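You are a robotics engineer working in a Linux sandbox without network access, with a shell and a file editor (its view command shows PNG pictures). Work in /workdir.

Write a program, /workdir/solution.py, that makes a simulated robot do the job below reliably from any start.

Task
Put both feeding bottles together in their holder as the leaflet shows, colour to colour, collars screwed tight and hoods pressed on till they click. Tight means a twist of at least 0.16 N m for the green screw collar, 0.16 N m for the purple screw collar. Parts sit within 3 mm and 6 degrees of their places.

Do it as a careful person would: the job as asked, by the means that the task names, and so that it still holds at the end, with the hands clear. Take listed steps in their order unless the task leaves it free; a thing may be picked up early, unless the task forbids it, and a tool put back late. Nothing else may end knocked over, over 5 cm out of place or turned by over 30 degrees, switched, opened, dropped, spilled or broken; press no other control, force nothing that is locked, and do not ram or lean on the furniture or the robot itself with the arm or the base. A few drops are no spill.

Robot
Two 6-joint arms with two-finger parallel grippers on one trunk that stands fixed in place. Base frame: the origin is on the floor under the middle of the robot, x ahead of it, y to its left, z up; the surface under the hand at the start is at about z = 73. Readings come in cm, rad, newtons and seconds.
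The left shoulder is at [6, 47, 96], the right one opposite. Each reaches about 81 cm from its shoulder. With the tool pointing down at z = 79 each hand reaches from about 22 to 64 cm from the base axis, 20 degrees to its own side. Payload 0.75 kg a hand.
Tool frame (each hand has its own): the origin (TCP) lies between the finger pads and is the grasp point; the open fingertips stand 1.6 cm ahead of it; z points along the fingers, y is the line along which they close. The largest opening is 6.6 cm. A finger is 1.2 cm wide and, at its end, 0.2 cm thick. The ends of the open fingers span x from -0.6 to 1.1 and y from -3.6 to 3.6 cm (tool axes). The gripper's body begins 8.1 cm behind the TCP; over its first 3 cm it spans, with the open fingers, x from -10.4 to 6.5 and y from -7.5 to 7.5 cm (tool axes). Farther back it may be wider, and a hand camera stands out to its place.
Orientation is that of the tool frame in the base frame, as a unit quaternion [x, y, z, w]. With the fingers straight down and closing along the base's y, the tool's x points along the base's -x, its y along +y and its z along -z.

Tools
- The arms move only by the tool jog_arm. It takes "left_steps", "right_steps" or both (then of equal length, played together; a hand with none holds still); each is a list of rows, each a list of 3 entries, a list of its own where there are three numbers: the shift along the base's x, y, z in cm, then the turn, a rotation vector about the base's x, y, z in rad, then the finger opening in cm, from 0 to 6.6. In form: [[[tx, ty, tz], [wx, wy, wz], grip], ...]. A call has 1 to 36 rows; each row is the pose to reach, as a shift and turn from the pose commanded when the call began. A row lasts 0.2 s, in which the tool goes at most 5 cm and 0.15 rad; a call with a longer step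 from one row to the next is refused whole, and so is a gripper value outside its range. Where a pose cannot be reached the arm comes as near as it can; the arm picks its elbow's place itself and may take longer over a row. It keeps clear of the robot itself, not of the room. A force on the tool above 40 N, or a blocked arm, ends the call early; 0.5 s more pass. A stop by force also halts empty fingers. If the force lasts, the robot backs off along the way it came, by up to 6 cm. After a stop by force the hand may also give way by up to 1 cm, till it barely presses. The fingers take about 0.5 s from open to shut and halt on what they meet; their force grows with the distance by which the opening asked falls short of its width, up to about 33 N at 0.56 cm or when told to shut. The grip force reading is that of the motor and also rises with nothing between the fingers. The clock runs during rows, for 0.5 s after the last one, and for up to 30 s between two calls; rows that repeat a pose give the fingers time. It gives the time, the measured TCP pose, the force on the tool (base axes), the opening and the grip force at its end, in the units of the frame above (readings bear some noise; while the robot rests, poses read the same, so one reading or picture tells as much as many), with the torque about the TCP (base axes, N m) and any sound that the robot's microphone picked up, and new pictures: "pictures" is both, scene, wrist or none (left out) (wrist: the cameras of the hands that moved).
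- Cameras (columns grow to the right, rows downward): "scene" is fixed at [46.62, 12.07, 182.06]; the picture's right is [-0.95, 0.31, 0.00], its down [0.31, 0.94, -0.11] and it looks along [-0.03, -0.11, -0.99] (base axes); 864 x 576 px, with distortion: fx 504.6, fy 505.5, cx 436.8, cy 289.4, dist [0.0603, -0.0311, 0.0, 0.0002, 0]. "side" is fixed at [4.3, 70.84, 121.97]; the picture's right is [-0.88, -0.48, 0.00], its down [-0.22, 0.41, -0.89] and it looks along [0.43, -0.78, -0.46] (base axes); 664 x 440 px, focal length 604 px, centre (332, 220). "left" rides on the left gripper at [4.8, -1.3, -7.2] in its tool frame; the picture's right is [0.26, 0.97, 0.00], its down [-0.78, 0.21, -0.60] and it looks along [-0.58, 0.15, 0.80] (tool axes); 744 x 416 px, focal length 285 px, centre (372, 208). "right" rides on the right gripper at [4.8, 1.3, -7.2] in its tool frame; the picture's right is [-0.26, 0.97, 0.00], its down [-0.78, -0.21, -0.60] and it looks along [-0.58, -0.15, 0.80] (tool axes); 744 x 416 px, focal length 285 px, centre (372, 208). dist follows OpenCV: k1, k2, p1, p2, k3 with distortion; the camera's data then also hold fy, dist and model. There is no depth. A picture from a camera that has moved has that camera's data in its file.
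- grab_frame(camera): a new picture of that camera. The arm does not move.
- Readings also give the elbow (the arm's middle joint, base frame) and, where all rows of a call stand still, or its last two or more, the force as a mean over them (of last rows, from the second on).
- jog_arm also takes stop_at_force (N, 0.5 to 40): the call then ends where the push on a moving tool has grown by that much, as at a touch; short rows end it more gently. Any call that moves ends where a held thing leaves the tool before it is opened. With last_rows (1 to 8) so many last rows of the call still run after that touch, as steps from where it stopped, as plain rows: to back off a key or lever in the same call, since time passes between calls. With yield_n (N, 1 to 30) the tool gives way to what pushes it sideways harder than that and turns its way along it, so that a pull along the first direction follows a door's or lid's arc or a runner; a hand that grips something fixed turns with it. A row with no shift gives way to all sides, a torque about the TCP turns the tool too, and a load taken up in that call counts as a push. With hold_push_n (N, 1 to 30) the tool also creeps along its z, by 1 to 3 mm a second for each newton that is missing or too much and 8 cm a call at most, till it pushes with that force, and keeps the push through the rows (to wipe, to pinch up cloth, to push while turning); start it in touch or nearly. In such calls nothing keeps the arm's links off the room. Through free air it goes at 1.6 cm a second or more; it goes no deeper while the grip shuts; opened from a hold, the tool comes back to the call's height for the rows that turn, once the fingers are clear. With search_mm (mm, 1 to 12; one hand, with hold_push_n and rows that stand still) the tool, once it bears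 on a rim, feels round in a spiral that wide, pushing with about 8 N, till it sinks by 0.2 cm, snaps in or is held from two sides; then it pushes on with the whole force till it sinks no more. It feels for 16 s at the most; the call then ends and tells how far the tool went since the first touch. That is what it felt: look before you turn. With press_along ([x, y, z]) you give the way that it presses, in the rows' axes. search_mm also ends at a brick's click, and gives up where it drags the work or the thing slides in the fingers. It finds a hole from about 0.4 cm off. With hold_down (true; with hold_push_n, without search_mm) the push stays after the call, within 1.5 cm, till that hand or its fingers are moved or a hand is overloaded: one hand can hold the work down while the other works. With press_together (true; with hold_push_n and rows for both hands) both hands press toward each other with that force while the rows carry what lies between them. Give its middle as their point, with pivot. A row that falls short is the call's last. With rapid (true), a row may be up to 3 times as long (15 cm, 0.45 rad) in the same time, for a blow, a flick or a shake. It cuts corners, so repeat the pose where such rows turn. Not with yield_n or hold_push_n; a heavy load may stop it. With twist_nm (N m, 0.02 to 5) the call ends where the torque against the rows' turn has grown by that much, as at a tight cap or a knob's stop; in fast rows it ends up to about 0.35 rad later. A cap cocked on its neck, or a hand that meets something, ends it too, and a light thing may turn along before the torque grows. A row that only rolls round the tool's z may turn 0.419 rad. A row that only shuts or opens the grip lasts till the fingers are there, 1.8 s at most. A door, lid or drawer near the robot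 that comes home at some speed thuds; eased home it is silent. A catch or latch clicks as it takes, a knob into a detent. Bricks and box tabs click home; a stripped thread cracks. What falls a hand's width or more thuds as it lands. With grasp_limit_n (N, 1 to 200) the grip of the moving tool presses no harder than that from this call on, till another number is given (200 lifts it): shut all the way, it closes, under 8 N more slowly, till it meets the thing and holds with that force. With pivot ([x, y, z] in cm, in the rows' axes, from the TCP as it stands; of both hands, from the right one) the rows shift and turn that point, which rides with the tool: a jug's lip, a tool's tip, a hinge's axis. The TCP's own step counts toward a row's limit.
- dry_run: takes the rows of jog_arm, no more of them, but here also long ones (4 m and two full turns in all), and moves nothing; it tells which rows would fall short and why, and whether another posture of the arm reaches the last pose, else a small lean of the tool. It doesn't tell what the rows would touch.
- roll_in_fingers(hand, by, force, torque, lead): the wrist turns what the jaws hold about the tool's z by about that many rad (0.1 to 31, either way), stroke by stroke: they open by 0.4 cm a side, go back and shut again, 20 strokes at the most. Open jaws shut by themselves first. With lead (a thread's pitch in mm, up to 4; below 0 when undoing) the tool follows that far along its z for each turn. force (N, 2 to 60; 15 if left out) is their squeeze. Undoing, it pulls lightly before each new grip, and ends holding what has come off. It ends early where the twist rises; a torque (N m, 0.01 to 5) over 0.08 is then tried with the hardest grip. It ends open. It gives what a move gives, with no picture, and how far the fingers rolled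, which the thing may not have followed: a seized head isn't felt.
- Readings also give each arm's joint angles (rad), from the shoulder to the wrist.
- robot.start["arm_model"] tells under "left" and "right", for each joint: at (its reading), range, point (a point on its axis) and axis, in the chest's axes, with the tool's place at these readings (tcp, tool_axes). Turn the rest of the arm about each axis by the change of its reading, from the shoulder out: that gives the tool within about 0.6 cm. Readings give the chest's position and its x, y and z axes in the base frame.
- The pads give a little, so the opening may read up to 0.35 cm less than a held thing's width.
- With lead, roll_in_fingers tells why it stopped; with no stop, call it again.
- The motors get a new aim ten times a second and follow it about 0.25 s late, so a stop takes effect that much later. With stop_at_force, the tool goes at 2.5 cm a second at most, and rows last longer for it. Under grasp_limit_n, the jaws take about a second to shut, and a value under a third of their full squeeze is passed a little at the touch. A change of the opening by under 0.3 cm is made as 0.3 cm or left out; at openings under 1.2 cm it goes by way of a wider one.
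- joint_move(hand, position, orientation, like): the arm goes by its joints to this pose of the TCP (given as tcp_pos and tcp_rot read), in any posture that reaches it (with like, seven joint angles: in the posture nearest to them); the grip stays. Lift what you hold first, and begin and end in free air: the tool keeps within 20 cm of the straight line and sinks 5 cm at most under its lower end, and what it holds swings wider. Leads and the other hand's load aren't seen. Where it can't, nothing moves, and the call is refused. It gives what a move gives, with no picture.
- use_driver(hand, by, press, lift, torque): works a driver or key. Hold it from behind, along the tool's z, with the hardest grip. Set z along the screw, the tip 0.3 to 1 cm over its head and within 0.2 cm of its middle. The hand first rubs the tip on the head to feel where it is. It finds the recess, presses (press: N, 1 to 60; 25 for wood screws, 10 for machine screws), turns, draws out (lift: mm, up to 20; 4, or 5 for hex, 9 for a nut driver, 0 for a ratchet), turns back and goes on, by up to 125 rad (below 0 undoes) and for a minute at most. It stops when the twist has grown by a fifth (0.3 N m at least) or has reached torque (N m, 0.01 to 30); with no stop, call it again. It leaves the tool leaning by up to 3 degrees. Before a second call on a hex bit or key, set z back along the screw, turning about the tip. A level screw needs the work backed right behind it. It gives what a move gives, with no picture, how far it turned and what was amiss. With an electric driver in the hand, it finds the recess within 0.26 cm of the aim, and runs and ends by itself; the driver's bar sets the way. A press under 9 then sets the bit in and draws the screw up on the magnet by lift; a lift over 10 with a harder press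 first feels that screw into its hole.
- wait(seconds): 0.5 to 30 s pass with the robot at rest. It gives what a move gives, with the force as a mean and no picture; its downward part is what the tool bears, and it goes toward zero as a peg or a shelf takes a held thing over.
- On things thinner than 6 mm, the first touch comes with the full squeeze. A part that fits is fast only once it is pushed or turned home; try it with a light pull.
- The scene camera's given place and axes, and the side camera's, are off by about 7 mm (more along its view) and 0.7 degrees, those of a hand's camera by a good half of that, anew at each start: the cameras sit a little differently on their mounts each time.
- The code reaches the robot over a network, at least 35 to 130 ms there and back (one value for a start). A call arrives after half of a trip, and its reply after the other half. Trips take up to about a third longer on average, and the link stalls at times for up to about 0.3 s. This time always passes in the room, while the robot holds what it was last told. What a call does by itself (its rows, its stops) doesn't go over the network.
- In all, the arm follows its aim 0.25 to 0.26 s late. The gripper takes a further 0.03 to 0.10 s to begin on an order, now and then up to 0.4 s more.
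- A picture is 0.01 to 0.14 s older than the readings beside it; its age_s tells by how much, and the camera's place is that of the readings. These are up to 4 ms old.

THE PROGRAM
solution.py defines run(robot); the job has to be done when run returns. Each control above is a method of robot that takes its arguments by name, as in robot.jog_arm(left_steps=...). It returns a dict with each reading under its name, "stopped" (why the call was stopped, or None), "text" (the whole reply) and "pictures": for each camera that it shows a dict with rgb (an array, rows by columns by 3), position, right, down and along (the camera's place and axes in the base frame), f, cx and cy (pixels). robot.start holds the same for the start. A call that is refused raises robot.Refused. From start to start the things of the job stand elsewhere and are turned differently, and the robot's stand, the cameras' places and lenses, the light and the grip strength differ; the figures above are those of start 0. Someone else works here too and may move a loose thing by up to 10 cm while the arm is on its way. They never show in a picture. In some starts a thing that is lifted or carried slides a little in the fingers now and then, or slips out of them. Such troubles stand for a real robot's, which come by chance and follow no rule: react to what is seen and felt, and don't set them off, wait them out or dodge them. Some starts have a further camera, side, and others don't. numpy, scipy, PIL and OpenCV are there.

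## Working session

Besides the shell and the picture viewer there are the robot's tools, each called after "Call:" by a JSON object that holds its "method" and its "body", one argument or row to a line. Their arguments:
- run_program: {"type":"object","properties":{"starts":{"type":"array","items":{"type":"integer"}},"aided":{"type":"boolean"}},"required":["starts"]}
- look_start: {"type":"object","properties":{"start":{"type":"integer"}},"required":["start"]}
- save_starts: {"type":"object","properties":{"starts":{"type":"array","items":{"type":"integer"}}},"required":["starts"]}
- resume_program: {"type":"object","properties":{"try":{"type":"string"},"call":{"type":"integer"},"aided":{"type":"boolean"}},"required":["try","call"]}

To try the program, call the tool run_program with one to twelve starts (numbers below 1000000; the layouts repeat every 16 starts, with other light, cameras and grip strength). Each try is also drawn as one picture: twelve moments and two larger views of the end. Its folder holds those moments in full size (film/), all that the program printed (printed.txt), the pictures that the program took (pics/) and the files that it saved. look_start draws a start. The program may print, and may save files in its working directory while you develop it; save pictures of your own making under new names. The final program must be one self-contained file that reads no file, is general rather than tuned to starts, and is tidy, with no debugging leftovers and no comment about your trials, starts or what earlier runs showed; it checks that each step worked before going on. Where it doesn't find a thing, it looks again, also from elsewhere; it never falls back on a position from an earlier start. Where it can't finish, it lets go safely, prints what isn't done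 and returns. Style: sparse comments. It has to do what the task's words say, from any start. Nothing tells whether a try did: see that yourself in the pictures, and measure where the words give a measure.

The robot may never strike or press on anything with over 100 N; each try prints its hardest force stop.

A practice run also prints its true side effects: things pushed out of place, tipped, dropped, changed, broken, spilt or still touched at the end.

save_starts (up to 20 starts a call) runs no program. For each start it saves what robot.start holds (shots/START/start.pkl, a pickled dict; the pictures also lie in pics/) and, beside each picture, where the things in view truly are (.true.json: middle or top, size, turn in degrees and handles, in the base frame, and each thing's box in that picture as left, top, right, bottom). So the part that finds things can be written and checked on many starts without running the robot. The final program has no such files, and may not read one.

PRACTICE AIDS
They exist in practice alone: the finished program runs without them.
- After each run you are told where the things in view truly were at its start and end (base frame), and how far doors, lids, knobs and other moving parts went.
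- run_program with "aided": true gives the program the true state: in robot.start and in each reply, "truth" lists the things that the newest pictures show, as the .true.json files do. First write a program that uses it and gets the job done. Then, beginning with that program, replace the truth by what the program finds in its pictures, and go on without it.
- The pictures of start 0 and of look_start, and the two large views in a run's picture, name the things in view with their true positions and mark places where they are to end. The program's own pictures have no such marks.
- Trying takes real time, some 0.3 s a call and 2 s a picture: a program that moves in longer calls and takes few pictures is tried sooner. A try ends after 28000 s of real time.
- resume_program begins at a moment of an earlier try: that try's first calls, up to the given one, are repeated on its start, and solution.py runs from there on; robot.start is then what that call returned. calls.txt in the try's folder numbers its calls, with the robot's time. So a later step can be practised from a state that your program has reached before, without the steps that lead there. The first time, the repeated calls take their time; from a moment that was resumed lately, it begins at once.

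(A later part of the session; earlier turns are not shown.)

View /tmp/a.jpg

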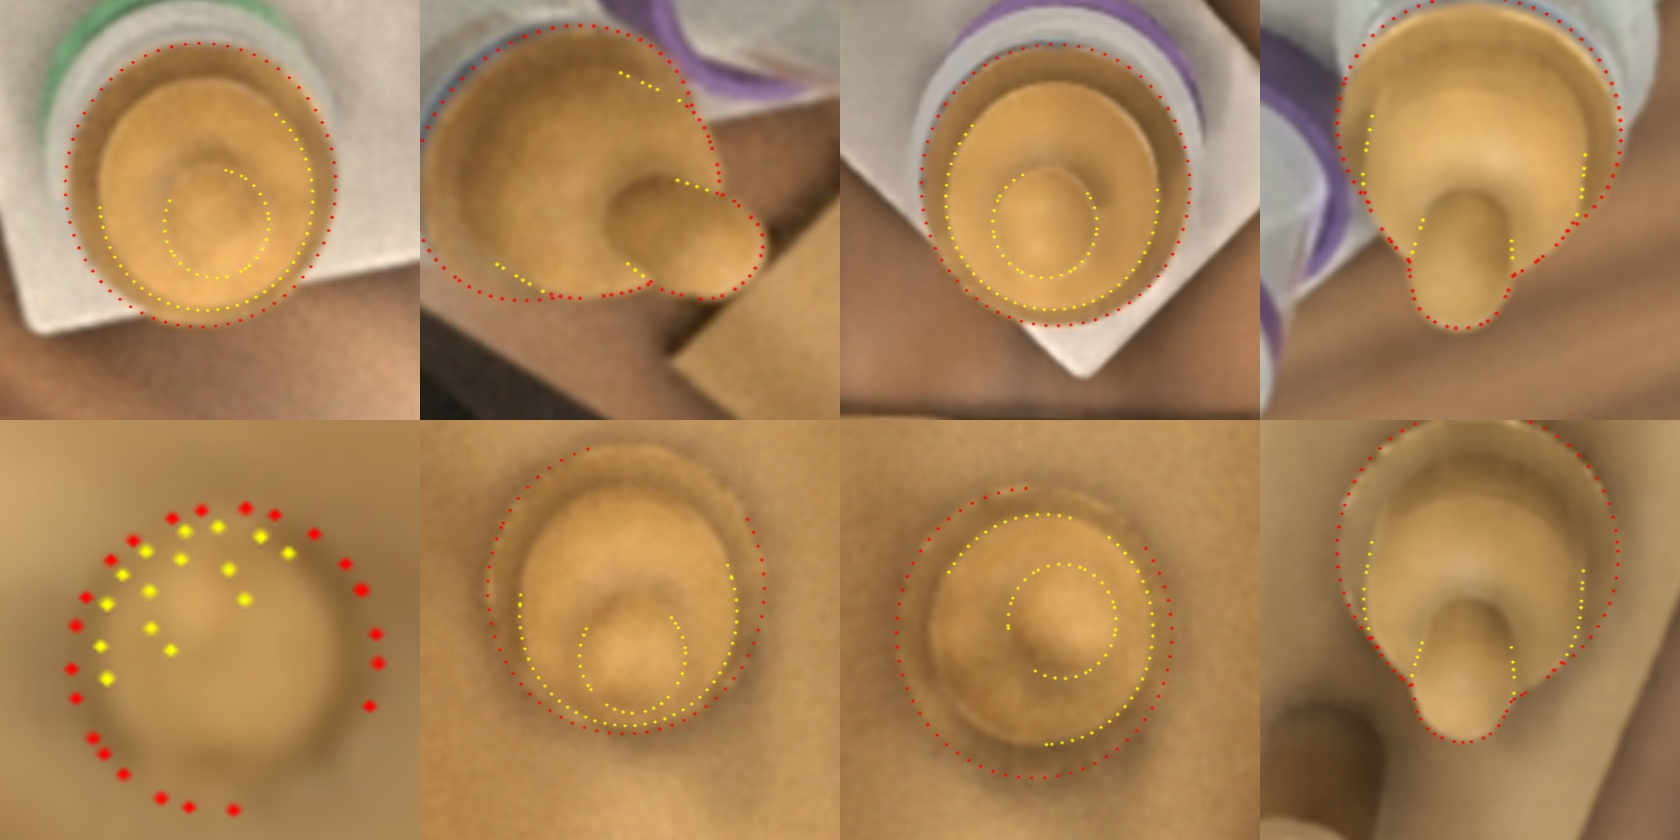

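```bash
cd /workdir; ls; wc -l src/*
```

```text
dev
pics
runs
shots
solution.py
src
start0
   90 src/1_geom.py
  167 src/2_shapes.py
  213 src/3_vision.py
  196 src/4_arm.py
  241 src/5_world.py
  192 src/6_plan.py
  352 src/7_job.py
 1451 total
```

```bash
cd /workdir; cat src/1_geom* src/2_shapes* src/3_vision*
```

```text
"""Assemble two feeding bottles in their holder.

The scene camera finds the parts. The hand cameras fit their outlines, and one Kalman filter
turns these fits into the parts' poses and the true geometry of both arms. Lengths are in cm.
"""
from collections import namedtuple
from functools import cache

import cv2
import numpy as np
from scipy.spatial.transform import Rotation

TABLE = 73.0
X, Y, Z = np.eye(3)


class Trouble(Exception):
    """A step went wrong and may be tried again."""


# ---------------------------------------------------------------- geometry

def norm(v):
    return np.linalg.norm(v, axis=-1)


def unit(v):
    return v / (norm(v)[..., None] + 1e-12)


def turn(axis, angle):
    angle = np.asarray(angle, float)
    i, j = (axis + 1) % 3, (axis + 2) % 3
    R = np.zeros(angle.shape + (3, 3))
    R[..., axis, axis] = 1
    R[..., i, i] = R[..., j, j] = np.cos(angle)
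    R[..., j, i], R[..., i, j] = np.sin(angle), -np.sin(angle)
    return R


def rot(vector):
    return Rotation.from_rotvec(vector).as_matrix()


def rotvec(R):
    return Rotation.from_matrix(R).as_rotvec()


def pose(R=np.eye(3), p=np.zeros(3)):
    T = np.zeros(np.broadcast_shapes(np.shape(R)[:-2], np.shape(p)[:-1]) + (4, 4))
    T[..., :3, :3], T[..., :3, 3], T[..., 3, 3] = R, p, 1
    return T


def shift(p):
    return pose(p=np.asarray(p, float))


def lift(height):
    return shift(np.multiply.outer(height, Z))


def inverse(T):
    R = np.swapaxes(T[..., :3, :3], -1, -2)
    return pose(R, -(R @ T[..., :3, 3:])[..., 0])


def apply(T, points):
    return np.atleast_2d(points) @ np.swapaxes(T[..., :3, :3], -1, -2) + T[..., None, :3, 3]


def from_twist(x):
    return pose(rot(x[..., 3:]), x[..., :3])


def to_twist(T):
    return np.concatenate([T[..., :3, 3], rotvec(T[..., :3, :3])], -1)


def difference(A, B):
    return np.concatenate([A[..., :3, 3] - B[..., :3, 3], rotvec((A @ inverse(B))[..., :3, :3])], -1)


def tilt_of(T):
    return np.arccos(np.clip(T[..., 2, 2], -1, 1))


def grid(*axes):
    return [a.ravel() for a in np.meshgrid(*axes, indexing='ij')]


# ---------------------------------------------------------------- shapes

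OUTER, INNER, BAND = range(3)
AROUND = (np.arange(64) + 0.5) * 2 * np.pi / 64


class Lathe:
    """A turned shape. Its (radius, height) profile runs from the underside up the outside."""

    def __init__(self, profile, creases=(), bands=()):
        self.profile = np.array(profile, float)
        self.edges = np.diff(self.profile, axis=0)
        self.normals = unit(self.edges[:, ::-1] * [1, -1])
        self.convex = (self.normals[:-1] * self.edges[1:]).sum(1) < 0
        self.creased = np.isin(np.arange(1, len(self.edges)), creases)
        self.bands = np.reshape(bands, (-1, 3))
        self.radius, self.low, self.high = self.profile[:, 0].max(), self.profile[:, 1].min(), self.profile[:, 1].max()
        counts = np.ceil(norm(self.edges) / 0.2).astype(int)
        self.owner = np.repeat(np.arange(len(counts)), counts)
        share = np.concatenate([(np.arange(n) + 0.5) / n for n in counts])
        self.samples = self.profile[self.owner] + share[:, None] * self.edges[self.owner]
        self.spacing = (norm(self.edges) / counts)[self.owner]

    def blocks(self, points, rays, near=0.0):
        (r, z), (dr, dz) = self.profile[:-1].T, self.edges.T
        dz = np.where(abs(dz) < 1e-3, 1e-3, dz)
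        a0, a1 = r + dr / dz * (points[:, 2:] - z), dr / dz * rays[:, 2:]
        a = (rays[:, :2] ** 2).sum(1)[:, None] - a1 ** 2 + 1e-12
        b = (points[:, :2] * rays[:, :2]).sum(1)[:, None] - a0 * a1
        gap = b * b - a * ((points[:, :2] ** 2).sum(1)[:, None] - a0 ** 2)
        t = (np.multiply.outer([1, -1], np.sqrt(np.maximum(gap, 0))) - b) / a
        along = (points[:, 2:] + t * rays[:, 2:] - z) / dz
        return ((gap > 0) & (t > near) & (along >= 0) & (along <= 1)).any((0, 2))

    def outline(self, eye):
        """Edge points seen from the eye, the stretch of edge at each, outward normals and roles."""
        def table(*columns):
            return np.stack(np.broadcast_arrays(*columns), 1)

        away, arc = norm(eye[:2]) + 1e-9, AROUND[1] - AROUND[0]
        level = (self.normals * (self.profile[:-1] - [0, eye[2]])).sum(1)
        facing = self.normals[:, :1] * away * np.cos(AROUND) > level[:, None]
        crease = facing[:-1] & facing[1:] & self.creased[:, None]
        i, k = np.nonzero((facing[:-1] != facing[1:]) & self.convex[:, None] | crease)
        rows = [table(*self.profile[i + 1].T, AROUND[k], *unit(self.normals[i] + self.normals[i + 1]).T,
                      0, 0, self.profile[i + 1, 0] * arc, crease[i, k] * INNER)]
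        grazing = (level / np.maximum(self.normals[:, 0] * away, 1e-9))[self.owner]
        m = abs(grazing) < 1
        for side in (1, -1):
            rows.append(table(*self.samples[m].T, side * np.arccos(grazing[m]), *self.normals[self.owner[m]].T,
                              *(unit(self.edges[self.owner[m]]).T * self.spacing[m]), 0, OUTER))
        for r, z, up in self.bands:
            rows.append(table(r + 0.03, z, AROUND[away * np.cos(AROUND) > 1.5 * r], 0.02, up, 0, 0, r * arc, BAND))
        r, z, angle, nr, nz, tr, tz, ta, roles = np.concatenate(rows).T
        R = turn(2, angle + np.arctan2(eye[1], eye[0]))
        points, normals, tangents = ((R @ table(*v)[..., None])[..., 0] for v in ((r, 0, z), (nr, 0, nz), (tr, ta, tz)))
        rays = unit(eye - points)
        roles[(roles == OUTER) & self.blocks(points + 0.07 * normals, -rays)] = INNER
        seen = ~self.blocks(points + 0.02 * normals, rays)
        return points[seen], tangents[seen], normals[seen], roles[seen]

    def distance(self, points):
        r, z = norm(points[..., :2]), points[..., 2]
        beyond = np.stack([r - self.radius, np.maximum(self.low - z, z - self.high)], -1)
        return norm(np.maximum(beyond, 0)) + np.minimum(beyond.max(-1), 0)

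    def skin(self):
        z, angle = grid(np.linspace(self.low, self.high, 4), AROUND[::8])
        return np.c_[self.radius * np.cos(angle), self.radius * np.sin(angle), z]


class Slab:
    """A flat block. Edges that face the eye show at the height front, the others at its top."""

    def __init__(self, length, width, high, front, low=0.0):
        self.half, self.low, self.high, self.front = np.array([length, width, 0]) / 2, low, high, front
        self.radius = norm(self.half)
        self.normals = np.repeat([X, Y, -X, -Y], 40, axis=0)
        self.tangents = np.cross(Z, self.normals) * (2 * self.half - 1) / 40
        self.points = self.normals * self.half + self.tangents * np.tile(np.arange(40) - 19.5, 4)[:, None]

    def blocks(self, points, rays, near=0.0):
        t = (self.high - points[:, 2]) / (rays[:, 2] + 1e-9)
        return (t > near + 0.5) & (abs(points + t[:, None] * rays) < self.half)[:, :2].all(1)

    def outline(self, eye):
        heights = np.where((self.normals * (eye - self.points)).sum(1) > 0, self.front, self.high)
        return self.points + heights[:, None] * Z, self.tangents, self.normals, np.full(160, OUTER)

    def distance(self, points):
        beyond = abs(points - Z * (self.low + self.high) / 2) - self.half - Z * (self.high - self.low) / 2
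        return norm(np.maximum(beyond, 0)) + np.minimum(beyond.max(-1), 0)

    def skin(self):
        return np.r_[self.points[::4] + self.low * Z, self.points[2::4] + self.high * Z]


SHAPES = {
    'bottle': Lathe([(0, 0), (2.45, 0.05), (2.5, 8.37), (2.04, 9.16), (1.97, 10.8), (1.72, 10.8), (1.7, 9.2), (0, 9.2)],
                    creases=(4,), bands=[(2.5, 0.36, -1), (2.5, 1.13, 1), (2.5, 7.15, -1), (2.5, 8.15, 1)]),
    'vent': Lathe([(0, 0), (0.41, 0), (0.41, 6.6), (1.47, 6.6), (1.62, 7.2), (1.95, 7.2), (1.95, 7.45), (0.58, 7.45),
                   (0.58, 8.8), (0, 8.8)], creases=(8,)),
    'teat': Lathe([(0, 0), (1.95, 0), (1.95, 0.22), (1.48, 0.22), (1.43, 1.44), (1.19, 1.94), (0.81, 2.25), (0.55, 2.44),
                   (0.62, 3.33), (0.53, 3.76), (0.29, 3.94), (0, 4)]),
    'collar': Lathe([(1.55, 2.0), (2.1, 2.0), (2.1, 0), (2.5, 0), (2.5, 1.9), (2.05, 1.9), (2.05, 2.55), (1.85, 2.65),
                     (1.55, 2.65), (1.55, 2.0)], creases=(2, 8)),
    'hood': Lathe([(0, 4), (1.4, 3.7), (2.15, 1.9), (2.15, 0), (2.42, 0), (2.42, 1.99), (1.56, 3.93), (0.92, 4.25),
                   (0, 4.3)], creases=(3,)),
    'ring': Lathe([(0, 1), (3.1, 1), (3.1, 3.5), (2.85, 3.5), (2.58, 3.22), (2.58, 1), (0, 1)], creases=(5,)),
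    'peg': Lathe([(0, 0.8), (1, 0.8), (1, 3.8), (0.5, 3.8), (0.5, 1), (0, 1)]),
    'plate': Slab(18.95, 8.47, 0.9, 0.45),
    'board': Slab(20, 21, 0.71, 0.25),
    'card': Slab(29.7, 42, 0, 0, low=-0.3),
    'prop': Slab(19.3, 42, 6, 0),
    'stand': Slab(45, 130, 85, 0),
}
RINGS = {'green': -4.8 * X, 'purple': 4.8 * X}
CARD = pose(turn(1, -1.08), [7.0, 0, 13.3])
RESTS = {'bottle': (0, 90, 180), 'vent': (0, 78), 'teat': (0, 111), 'collar': (0, 90, 180), 'hood': (0, 90, 114, 180)}
SEEDS = {'leaflet': (['white'], 13, 9), 'holder': (['green', 'purple', 'white'], 2, 4), 'board': (['bamboo'], 0.8, 6),
         'bottle': (['white'], 5, 2), 'vent': ([None], 6, 1.5), 'teat': ([None], 2, 1.2), 'collar': ([None], 2, 1.8),
         'hood': ([None], 2, 1.8)}
LOOSE = {'part': np.array([1, 1, 0.5, 0.15, 0.15, 0.15]), 'leaflet': np.array([5, 5, 0.2, 0.02, 0.02, 0.2]),
         'holder': np.array([2, 2, 0.02, 0.002, 0.002, 0.2]), 'board': np.array([2, 2, 0.02, 0.002, 0.002, 0.2])}

Piece = namedtuple('Piece', 'shape colour offset')


class Thing:
    """A rigid thing made of pieces. T is its pose; None while its place is unknown."""

    def __init__(self, kind, colour, pieces=None):
        self.kind, self.colour = kind, colour
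        self.pieces = pieces or [Piece(SHAPES[kind], colour, pose())]
        self.middle = apply(self.pieces[0].offset, Z * self.pieces[0].shape.high * (0.8 if kind == 'vent' else 0.5))[0]
        self.size = min(self.pieces[0].shape.radius, 8)
        self.T, self.slot = None, None

    def __str__(self):
        return f'{self.colour} {self.kind}'

    def centre(self, T=None):
        return apply(self.T if T is None else T, self.middle)[..., 0, :]

    def moved(self, T, twist):
        centre = self.centre(T)
        return shift(centre) @ from_twist(twist) @ shift(-centre) @ T

    def squash(self, direction, share):
        local = direction @ self.T[:3, :3]
        self.pieces[0] = self.pieces[0]._replace(offset=pose(np.eye(3) - (1 - share) * np.outer(local, local)))

    def underside(self, T):
        r, z = self.pieces[0].shape.profile.T
        return T[2, 3] + (z * T[2, 2] - r * norm(T[:2, 2])).min()

    def resting(self, point, tilt, yaw, ground):
        T = pose(turn(2, yaw) @ turn(1, tilt))
        return shift([*(point - self.centre(T))[:2], ground - (self.underside(T) if self.kind in RESTS else 0)]) @ T

    def distance(self, points):
        return np.min([piece.shape.distance(apply(inverse(self.T @ piece.offset), points)) for piece in self.pieces], 0)

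    def skin(self):
        return np.concatenate([apply(piece.offset, piece.shape.skin()) for piece in self.pieces])


# ---------------------------------------------------------------- pictures

HUES = {'blue': (-0.5, 0.27), 'purple': (0.2, 0.4)}
WOOD = np.float32([0.26, -0.3])
CELL = 0.5
PLAN = np.stack(np.meshgrid(np.arange(15, 110, CELL), np.arange(-85, 85, CELL), [0], indexing='ij'), -1)[:, :, 0]

Outline = namedtuple('Outline', 'points pixels normals roles colours margins share')
Fit = namedtuple('Fit', 'T twist weight pull score share')


def ramp(values, low, high):
    return np.clip((values - low) / (high - low), 0, 1).astype(np.float32)


def camera_pose(picture):
    axes = np.array([picture[name] for name in ('right', 'down', 'along')]).T
    return pose(Rotation.from_matrix(axes).as_matrix(), picture['position'])


class View:
    """A picture with a map for each colour. Colours are judged against the table's wood."""

    def __init__(self, picture, balances, learn):
        rgb = picture['rgb']
        self.focal = np.array([picture['f'], picture.get('fy', picture['f'])])
        self.centre = np.array([picture['cx'], picture['cy']]) - 0.5
        self.size = np.array(rgb.shape[1::-1])
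        if picture.get('dist') is not None:
            K = np.r_[np.c_[np.diag(self.focal), self.centre], [Z]]
            maps = cv2.initUndistortRectifyMap(K, np.array(picture['dist'], float), None, K, rgb.shape[1::-1], cv2.CV_32FC1)
            rgb = cv2.remap(rgb, *maps, cv2.INTER_CUBIC, borderMode=cv2.BORDER_REPLICATE)
        self.T = camera_pose(picture)
        self.image = cv2.GaussianBlur(rgb.astype(np.float32), (0, 0), 0.6)
        logs = np.log(cv2.GaussianBlur(self.image, (0, 0), 0.7) + 6)
        chroma, light = logs[..., ::2] - logs[..., 1:2], self.image.max(2)
        if learn or not balances:
            brown = (chroma[..., 0] > 0.12) & (chroma[..., 1] < -0.1) & (light > 50)
            brown &= chroma.sum(2) > np.percentile(chroma.sum(2)[brown], 80) - 0.07
            balances.append([*np.median(chroma[brown], 0), np.median(light[brown])])
        *wood, level = np.median(balances, 0)
        self.image /= level
        chroma, self.light = chroma + WOOD - np.float32(wood), light / level
        strength, self.yellow = norm(chroma), -chroma.sum(2)
        warm = ramp(chroma[..., 0], 0.05, 0.13) * ramp(self.light, 0.35, 0.5)
        self.maps = {'white': ramp(strength, 0.28, 0.14) * ramp(self.light, 0.55, 0.75),
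                     'wood': ramp(chroma @ WOOD, 0.09, 0.13) * warm,
                     'bamboo': ramp(self.yellow, 0.07, 0.13) * warm,
                     'amber': ramp(self.yellow, 0.05, 0.28) ** 2 * warm}
        self.maps['green'] = (ramp(chroma @ np.float32([-1, -0.45]), 0.07, 0.24) * ramp(chroma[..., 1], 0.05, -0.05)
                              * ramp(self.light, 0.15, 0.3))
        for name, hue in HUES.items():
            hue = np.float32(hue)
            match = (chroma @ hue - 0.8 * abs(chroma @ (hue[::-1] * [1, -1]))) / (hue @ hue)
            self.maps[name] = ramp(match, 0.1, 0.4) * ramp(self.light, 0.15, 0.3)
        dark = cv2.morphologyEx(np.uint8((self.light < 0.55) & (strength < 0.2) | (self.light < 0.12)), cv2.MORPH_OPEN,
                                np.ones((3, 3)))
        labels = cv2.connectedComponents(dark)[1]
        border = np.unique(np.r_[labels[2], labels[-3], labels[:, 2], labels[:, -3]])
        self.robot = cv2.dilate(np.float32(np.isin(labels, border[border > 0])), np.ones((5, 5)))

    def project(self, points):
        local = (points - self.T[:3, 3]) @ self.T[:3, :3]
        return local[..., :2] / np.maximum(local[..., 2:], 0.1) * self.focal + self.centre

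    def inside(self, pixels):
        return ((pixels > 3) & (pixels < self.size - 4)).all(-1)

    def from_above(self, image, height):
        pixels = self.project(PLAN + height * Z)
        return self.sample(image, pixels) * self.inside(pixels)

    def covered(self, things):
        mask = np.zeros_like(self.light)
        for thing in things:
            for piece in thing.pieces:
                points = apply(thing.T @ piece.offset, piece.shape.skin())
                points = points[(points - self.T[:3, 3]) @ self.T[:3, 2] > 2]
                if len(points) > 2:
                    cv2.fillConvexPoly(mask, cv2.convexHull(np.int32(self.project(points).round())), 1)
        return cv2.dilate(mask, np.ones((3, 3)))

    def scale(self, point):
        return self.focal[0] / max((point - self.T[:3, 3]) @ self.T[:3, 2], 1)

    def gradient(self, points, normals, centre):
        """How far points move along normals in the picture for a twist about the centre."""
        local = (points - self.T[:3, 3]) @ self.T[:3, :3]
        flat = normals * self.focal / local[:, 2:]
        g = np.c_[flat, -(flat * local[:, :2]).sum(1) / local[:, 2]] @ self.T[:3, :3].T
        return np.c_[g, np.cross(points - centre, g)]

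    @staticmethod
    def sample(image, pixels):
        return cv2.remap(image, np.float32(pixels), None, cv2.INTER_LINEAR, borderMode=cv2.BORDER_REPLICATE)

    def outline(self, thing, T, others, fingers=True):
        eye, parts, total = self.T[:3, 3], [], 1e-6
        solids = [(piece.shape, at @ piece.offset) for owner, at in [(thing, T)] + [(o, o.T) for o in others]
                  for piece in owner.pieces]
        for index, piece in enumerate(thing.pieces):
            if piece.colour is None:
                continue
            M = solids[index][1]
            points, tangents, normals, roles = piece.shape.outline(apply(inverse(M), eye)[0])
            pixels, ahead, outside = self.project(apply(M, np.array([points, points + tangents, points + 0.01 * normals])))
            spacing = 6 if isinstance(piece.shape, Slab) else 2.5
            keep = np.diff(np.floor(np.cumsum(np.minimum(norm(ahead - pixels) / spacing, 1))), prepend=0) > 0
            total += keep.sum()
            keep &= self.inside(pixels)
            if fingers and keep.any():
                keep &= self.sample(self.robot, pixels[None])[0] < 0.5
            points, normals = apply(M, points), unit((ahead - pixels)[:, ::-1] * [1, -1])
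            normals *= np.sign((normals * (outside - pixels)).sum(1))[:, None]
            rays = unit(eye - points)
            for other, (shape, at) in enumerate(solids):
                middle = apply(at, Z * shape.high / 2)[0]
                near = keep & (norm(np.cross(middle - points, rays)) < shape.radius + shape.high / 2)
                if other != index and near.any():
                    keep[near] = ~shape.blocks(apply(inverse(at), points[near]), rays[near] @ at[:3, :3], 0.1)
            colours = np.where((roles != BAND) & (piece.shape is SHAPES['bottle']), 'white', piece.colour)
            margins = np.full(len(points), max(1.5, 0.09 * piece.shape.radius * self.scale(M[:3, 3])))
            parts.append([a[keep] for a in (points, pixels, normals, roles, colours, margins)])
        columns = [np.concatenate(column) for column in zip(*parts)]
        return Outline(*columns, len(columns[0]) / total)

    def coloured(self, outline, pixels):
        values = np.zeros(pixels.shape[:2], np.float32)
        for colour in set(outline.colours):
            rows = outline.colours == colour
            values[rows] = self.sample(self.maps[colour], pixels[rows])
        return values

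    def edges(self, outline, reach):
        """For each outline point, the offset to the best edge within reach and that edge's clearness."""
        offsets = np.arange(-reach - 1, reach + 2)
        lines = outline.pixels[:, None] + np.arange(-reach - 3, reach + 4)[:, None] * outline.normals[:, None]
        across = outline.normals[:, None, ::-1] * [1, -1]
        shades = sum(self.sample(self.image, lines + k * across) for k in (-1, 0, 1)) / 3
        colour = self.coloured(outline, lines)
        within, beyond = colour[:, :-4], colour[:, 4:]
        gate = np.where(outline.roles[:, None] == INNER, 0.6 * np.maximum(within, beyond), np.maximum(within - beyond, 0))
        response = norm(shades[:, 3:-1] - shades[:, 1:-3])
        amber = outline.colours == 'amber'
        response[amber] += 0.3 * np.maximum(colour[amber, 1:-3] - colour[amber, 3:-1], 0)
        gate[amber] = np.maximum(gate[amber], 0.4 * within[amber]) * 2
        response *= gate * (1 - self.sample(self.robot, lines[:, 2:-2]))
        best = (np.sqrt(response) * np.exp(-0.5 * (offsets / reach) ** 2))[:, 1:-1].argmax(1) + 1
        a, b, c = (response[np.arange(len(best)), best + k] for k in (-1, 0, 1))
        offset = offsets[best] + np.clip(0.5 * (a - c) / np.minimum(a - 2 * b + c, -1e-6), -0.5, 0.5)
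        return offset, ramp(b, 0.02, 0.13) * (b >= np.maximum(a, c))

    def slide(self, outline, spread):
        """The shift of the whole outline that best parts its colour from the surroundings, and how well."""
        reach = np.minimum(3 * np.sqrt(np.diag(spread)) + 1, 120)
        shifts = np.stack(grid(*(np.linspace(-r, r, 2 * int(min(r / 1.5, 20)) + 1) if r > 1.5 else [0] for r in reach)), 1)
        rows = np.flatnonzero(outline.roles != INNER)
        if not len(rows):
            return np.zeros(2), 0
        few = Outline(*(column[rows[::len(rows) // 60 + 1]] for column in outline[:-1]), 1)
        within, beyond = (self.coloured(few, (few.pixels + side * few.margins[:, None] * few.normals)[:, None] + shifts)
                          for side in (-1, 1))
        far = (shifts @ np.linalg.inv(spread + np.eye(2)) * shifts).sum(1)
        contrast = (within - beyond).mean(0) - 0.008 * far
        return shifts[contrast.argmax()], contrast.max()

    def marks(self, thing, T):
        """From -1 to 1: whether the marks show that tell a part from its look-alikes."""
        if thing.kind == 'bottle':
            outline = self.outline(thing, T, [])
            bands = outline.roles == BAND
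            steps = np.array([-0.35, 0.5])[:, None, None] * self.scale(thing.centre(T)) * outline.normals[bands]
            band, beside = self.sample(self.yellow, outline.pixels[bands] + steps).mean(1) if bands.any() else (0, 0)
            return np.clip(8 * (band - beside), -1, 1) * (1 if thing.colour == 'green' else -1)
        if thing.kind not in ('teat', 'collar', 'hood'):
            return 0
        middle = self.project(apply(T, np.c_[0.7 * np.cos(AROUND), 0.7 * np.sin(AROUND), np.full(64, 2.2)]))[None]
        if thing.kind == 'teat':
            return np.clip(4 * self.sample(self.maps['amber'], middle).mean() - 2, -1, 1)
        hole = ramp(self.sample(self.light, middle), 0.5, 0.3).mean()
        return 2 * hole - 1 if thing.kind == 'collar' else 1 - 2 * hole

    def merit(self, thing, fit):
        return fit.score * fit.share ** 0.2 + 0.2 * self.marks(thing, fit.T) - 0.05 * round(tilt_of(fit.T))

    def fit(self, thing, start, doubt, others, rounds=7):
        """Fit a thing's outline, from a pose with the covariance doubt. None where too little of it shows."""
        centre, twist = thing.centre(start), np.zeros(6)
        scale, outline = self.scale(centre), self.outline(thing, start, others, fingers=False)
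        if len(outline.points) < 12:
            return None
        J = self.gradient(np.tile(outline.points.mean(0), (2, 1)), np.eye(2), centre)
        spread = J @ doubt @ J.T
        gain = doubt @ J.T @ np.linalg.inv(spread + np.eye(2))
        if spread.trace() > 8:
            twist = gain @ self.slide(outline, spread)[0]
        rest, J = doubt - gain @ J @ doubt, self.gradient(outline.points, outline.normals, centre)
        widest = np.clip(3 + 2 * np.sqrt((J @ rest * J).sum(1).mean()), 3, 20)
        for reach in np.round(np.geomspace(widest, 2, rounds)).astype(int):
            T = thing.moved(start, twist)
            outline = self.outline(thing, T, others)
            if len(outline.points) < 12:
                return None
            offset, clear = self.edges(outline, reach)
            weights = 0.5 * clear / (1 + (offset / (0.4 * reach)) ** 2) * np.where(outline.roles == INNER, 0.5, 1)
            J = self.gradient(outline.points, outline.normals, thing.centre(T))
            weight = (J.T * weights) @ J
            pull = (J.T * weights) @ offset + weight @ twist
            twist = np.linalg.solve(np.eye(6) + doubt @ weight, doubt @ pull)
        score = np.mean(clear * np.exp(-0.5 * (offset / (0.7 + 0.025 * scale)) ** 2))
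        return Fit(thing.moved(start, twist), twist, weight, pull, score, outline.share)
```

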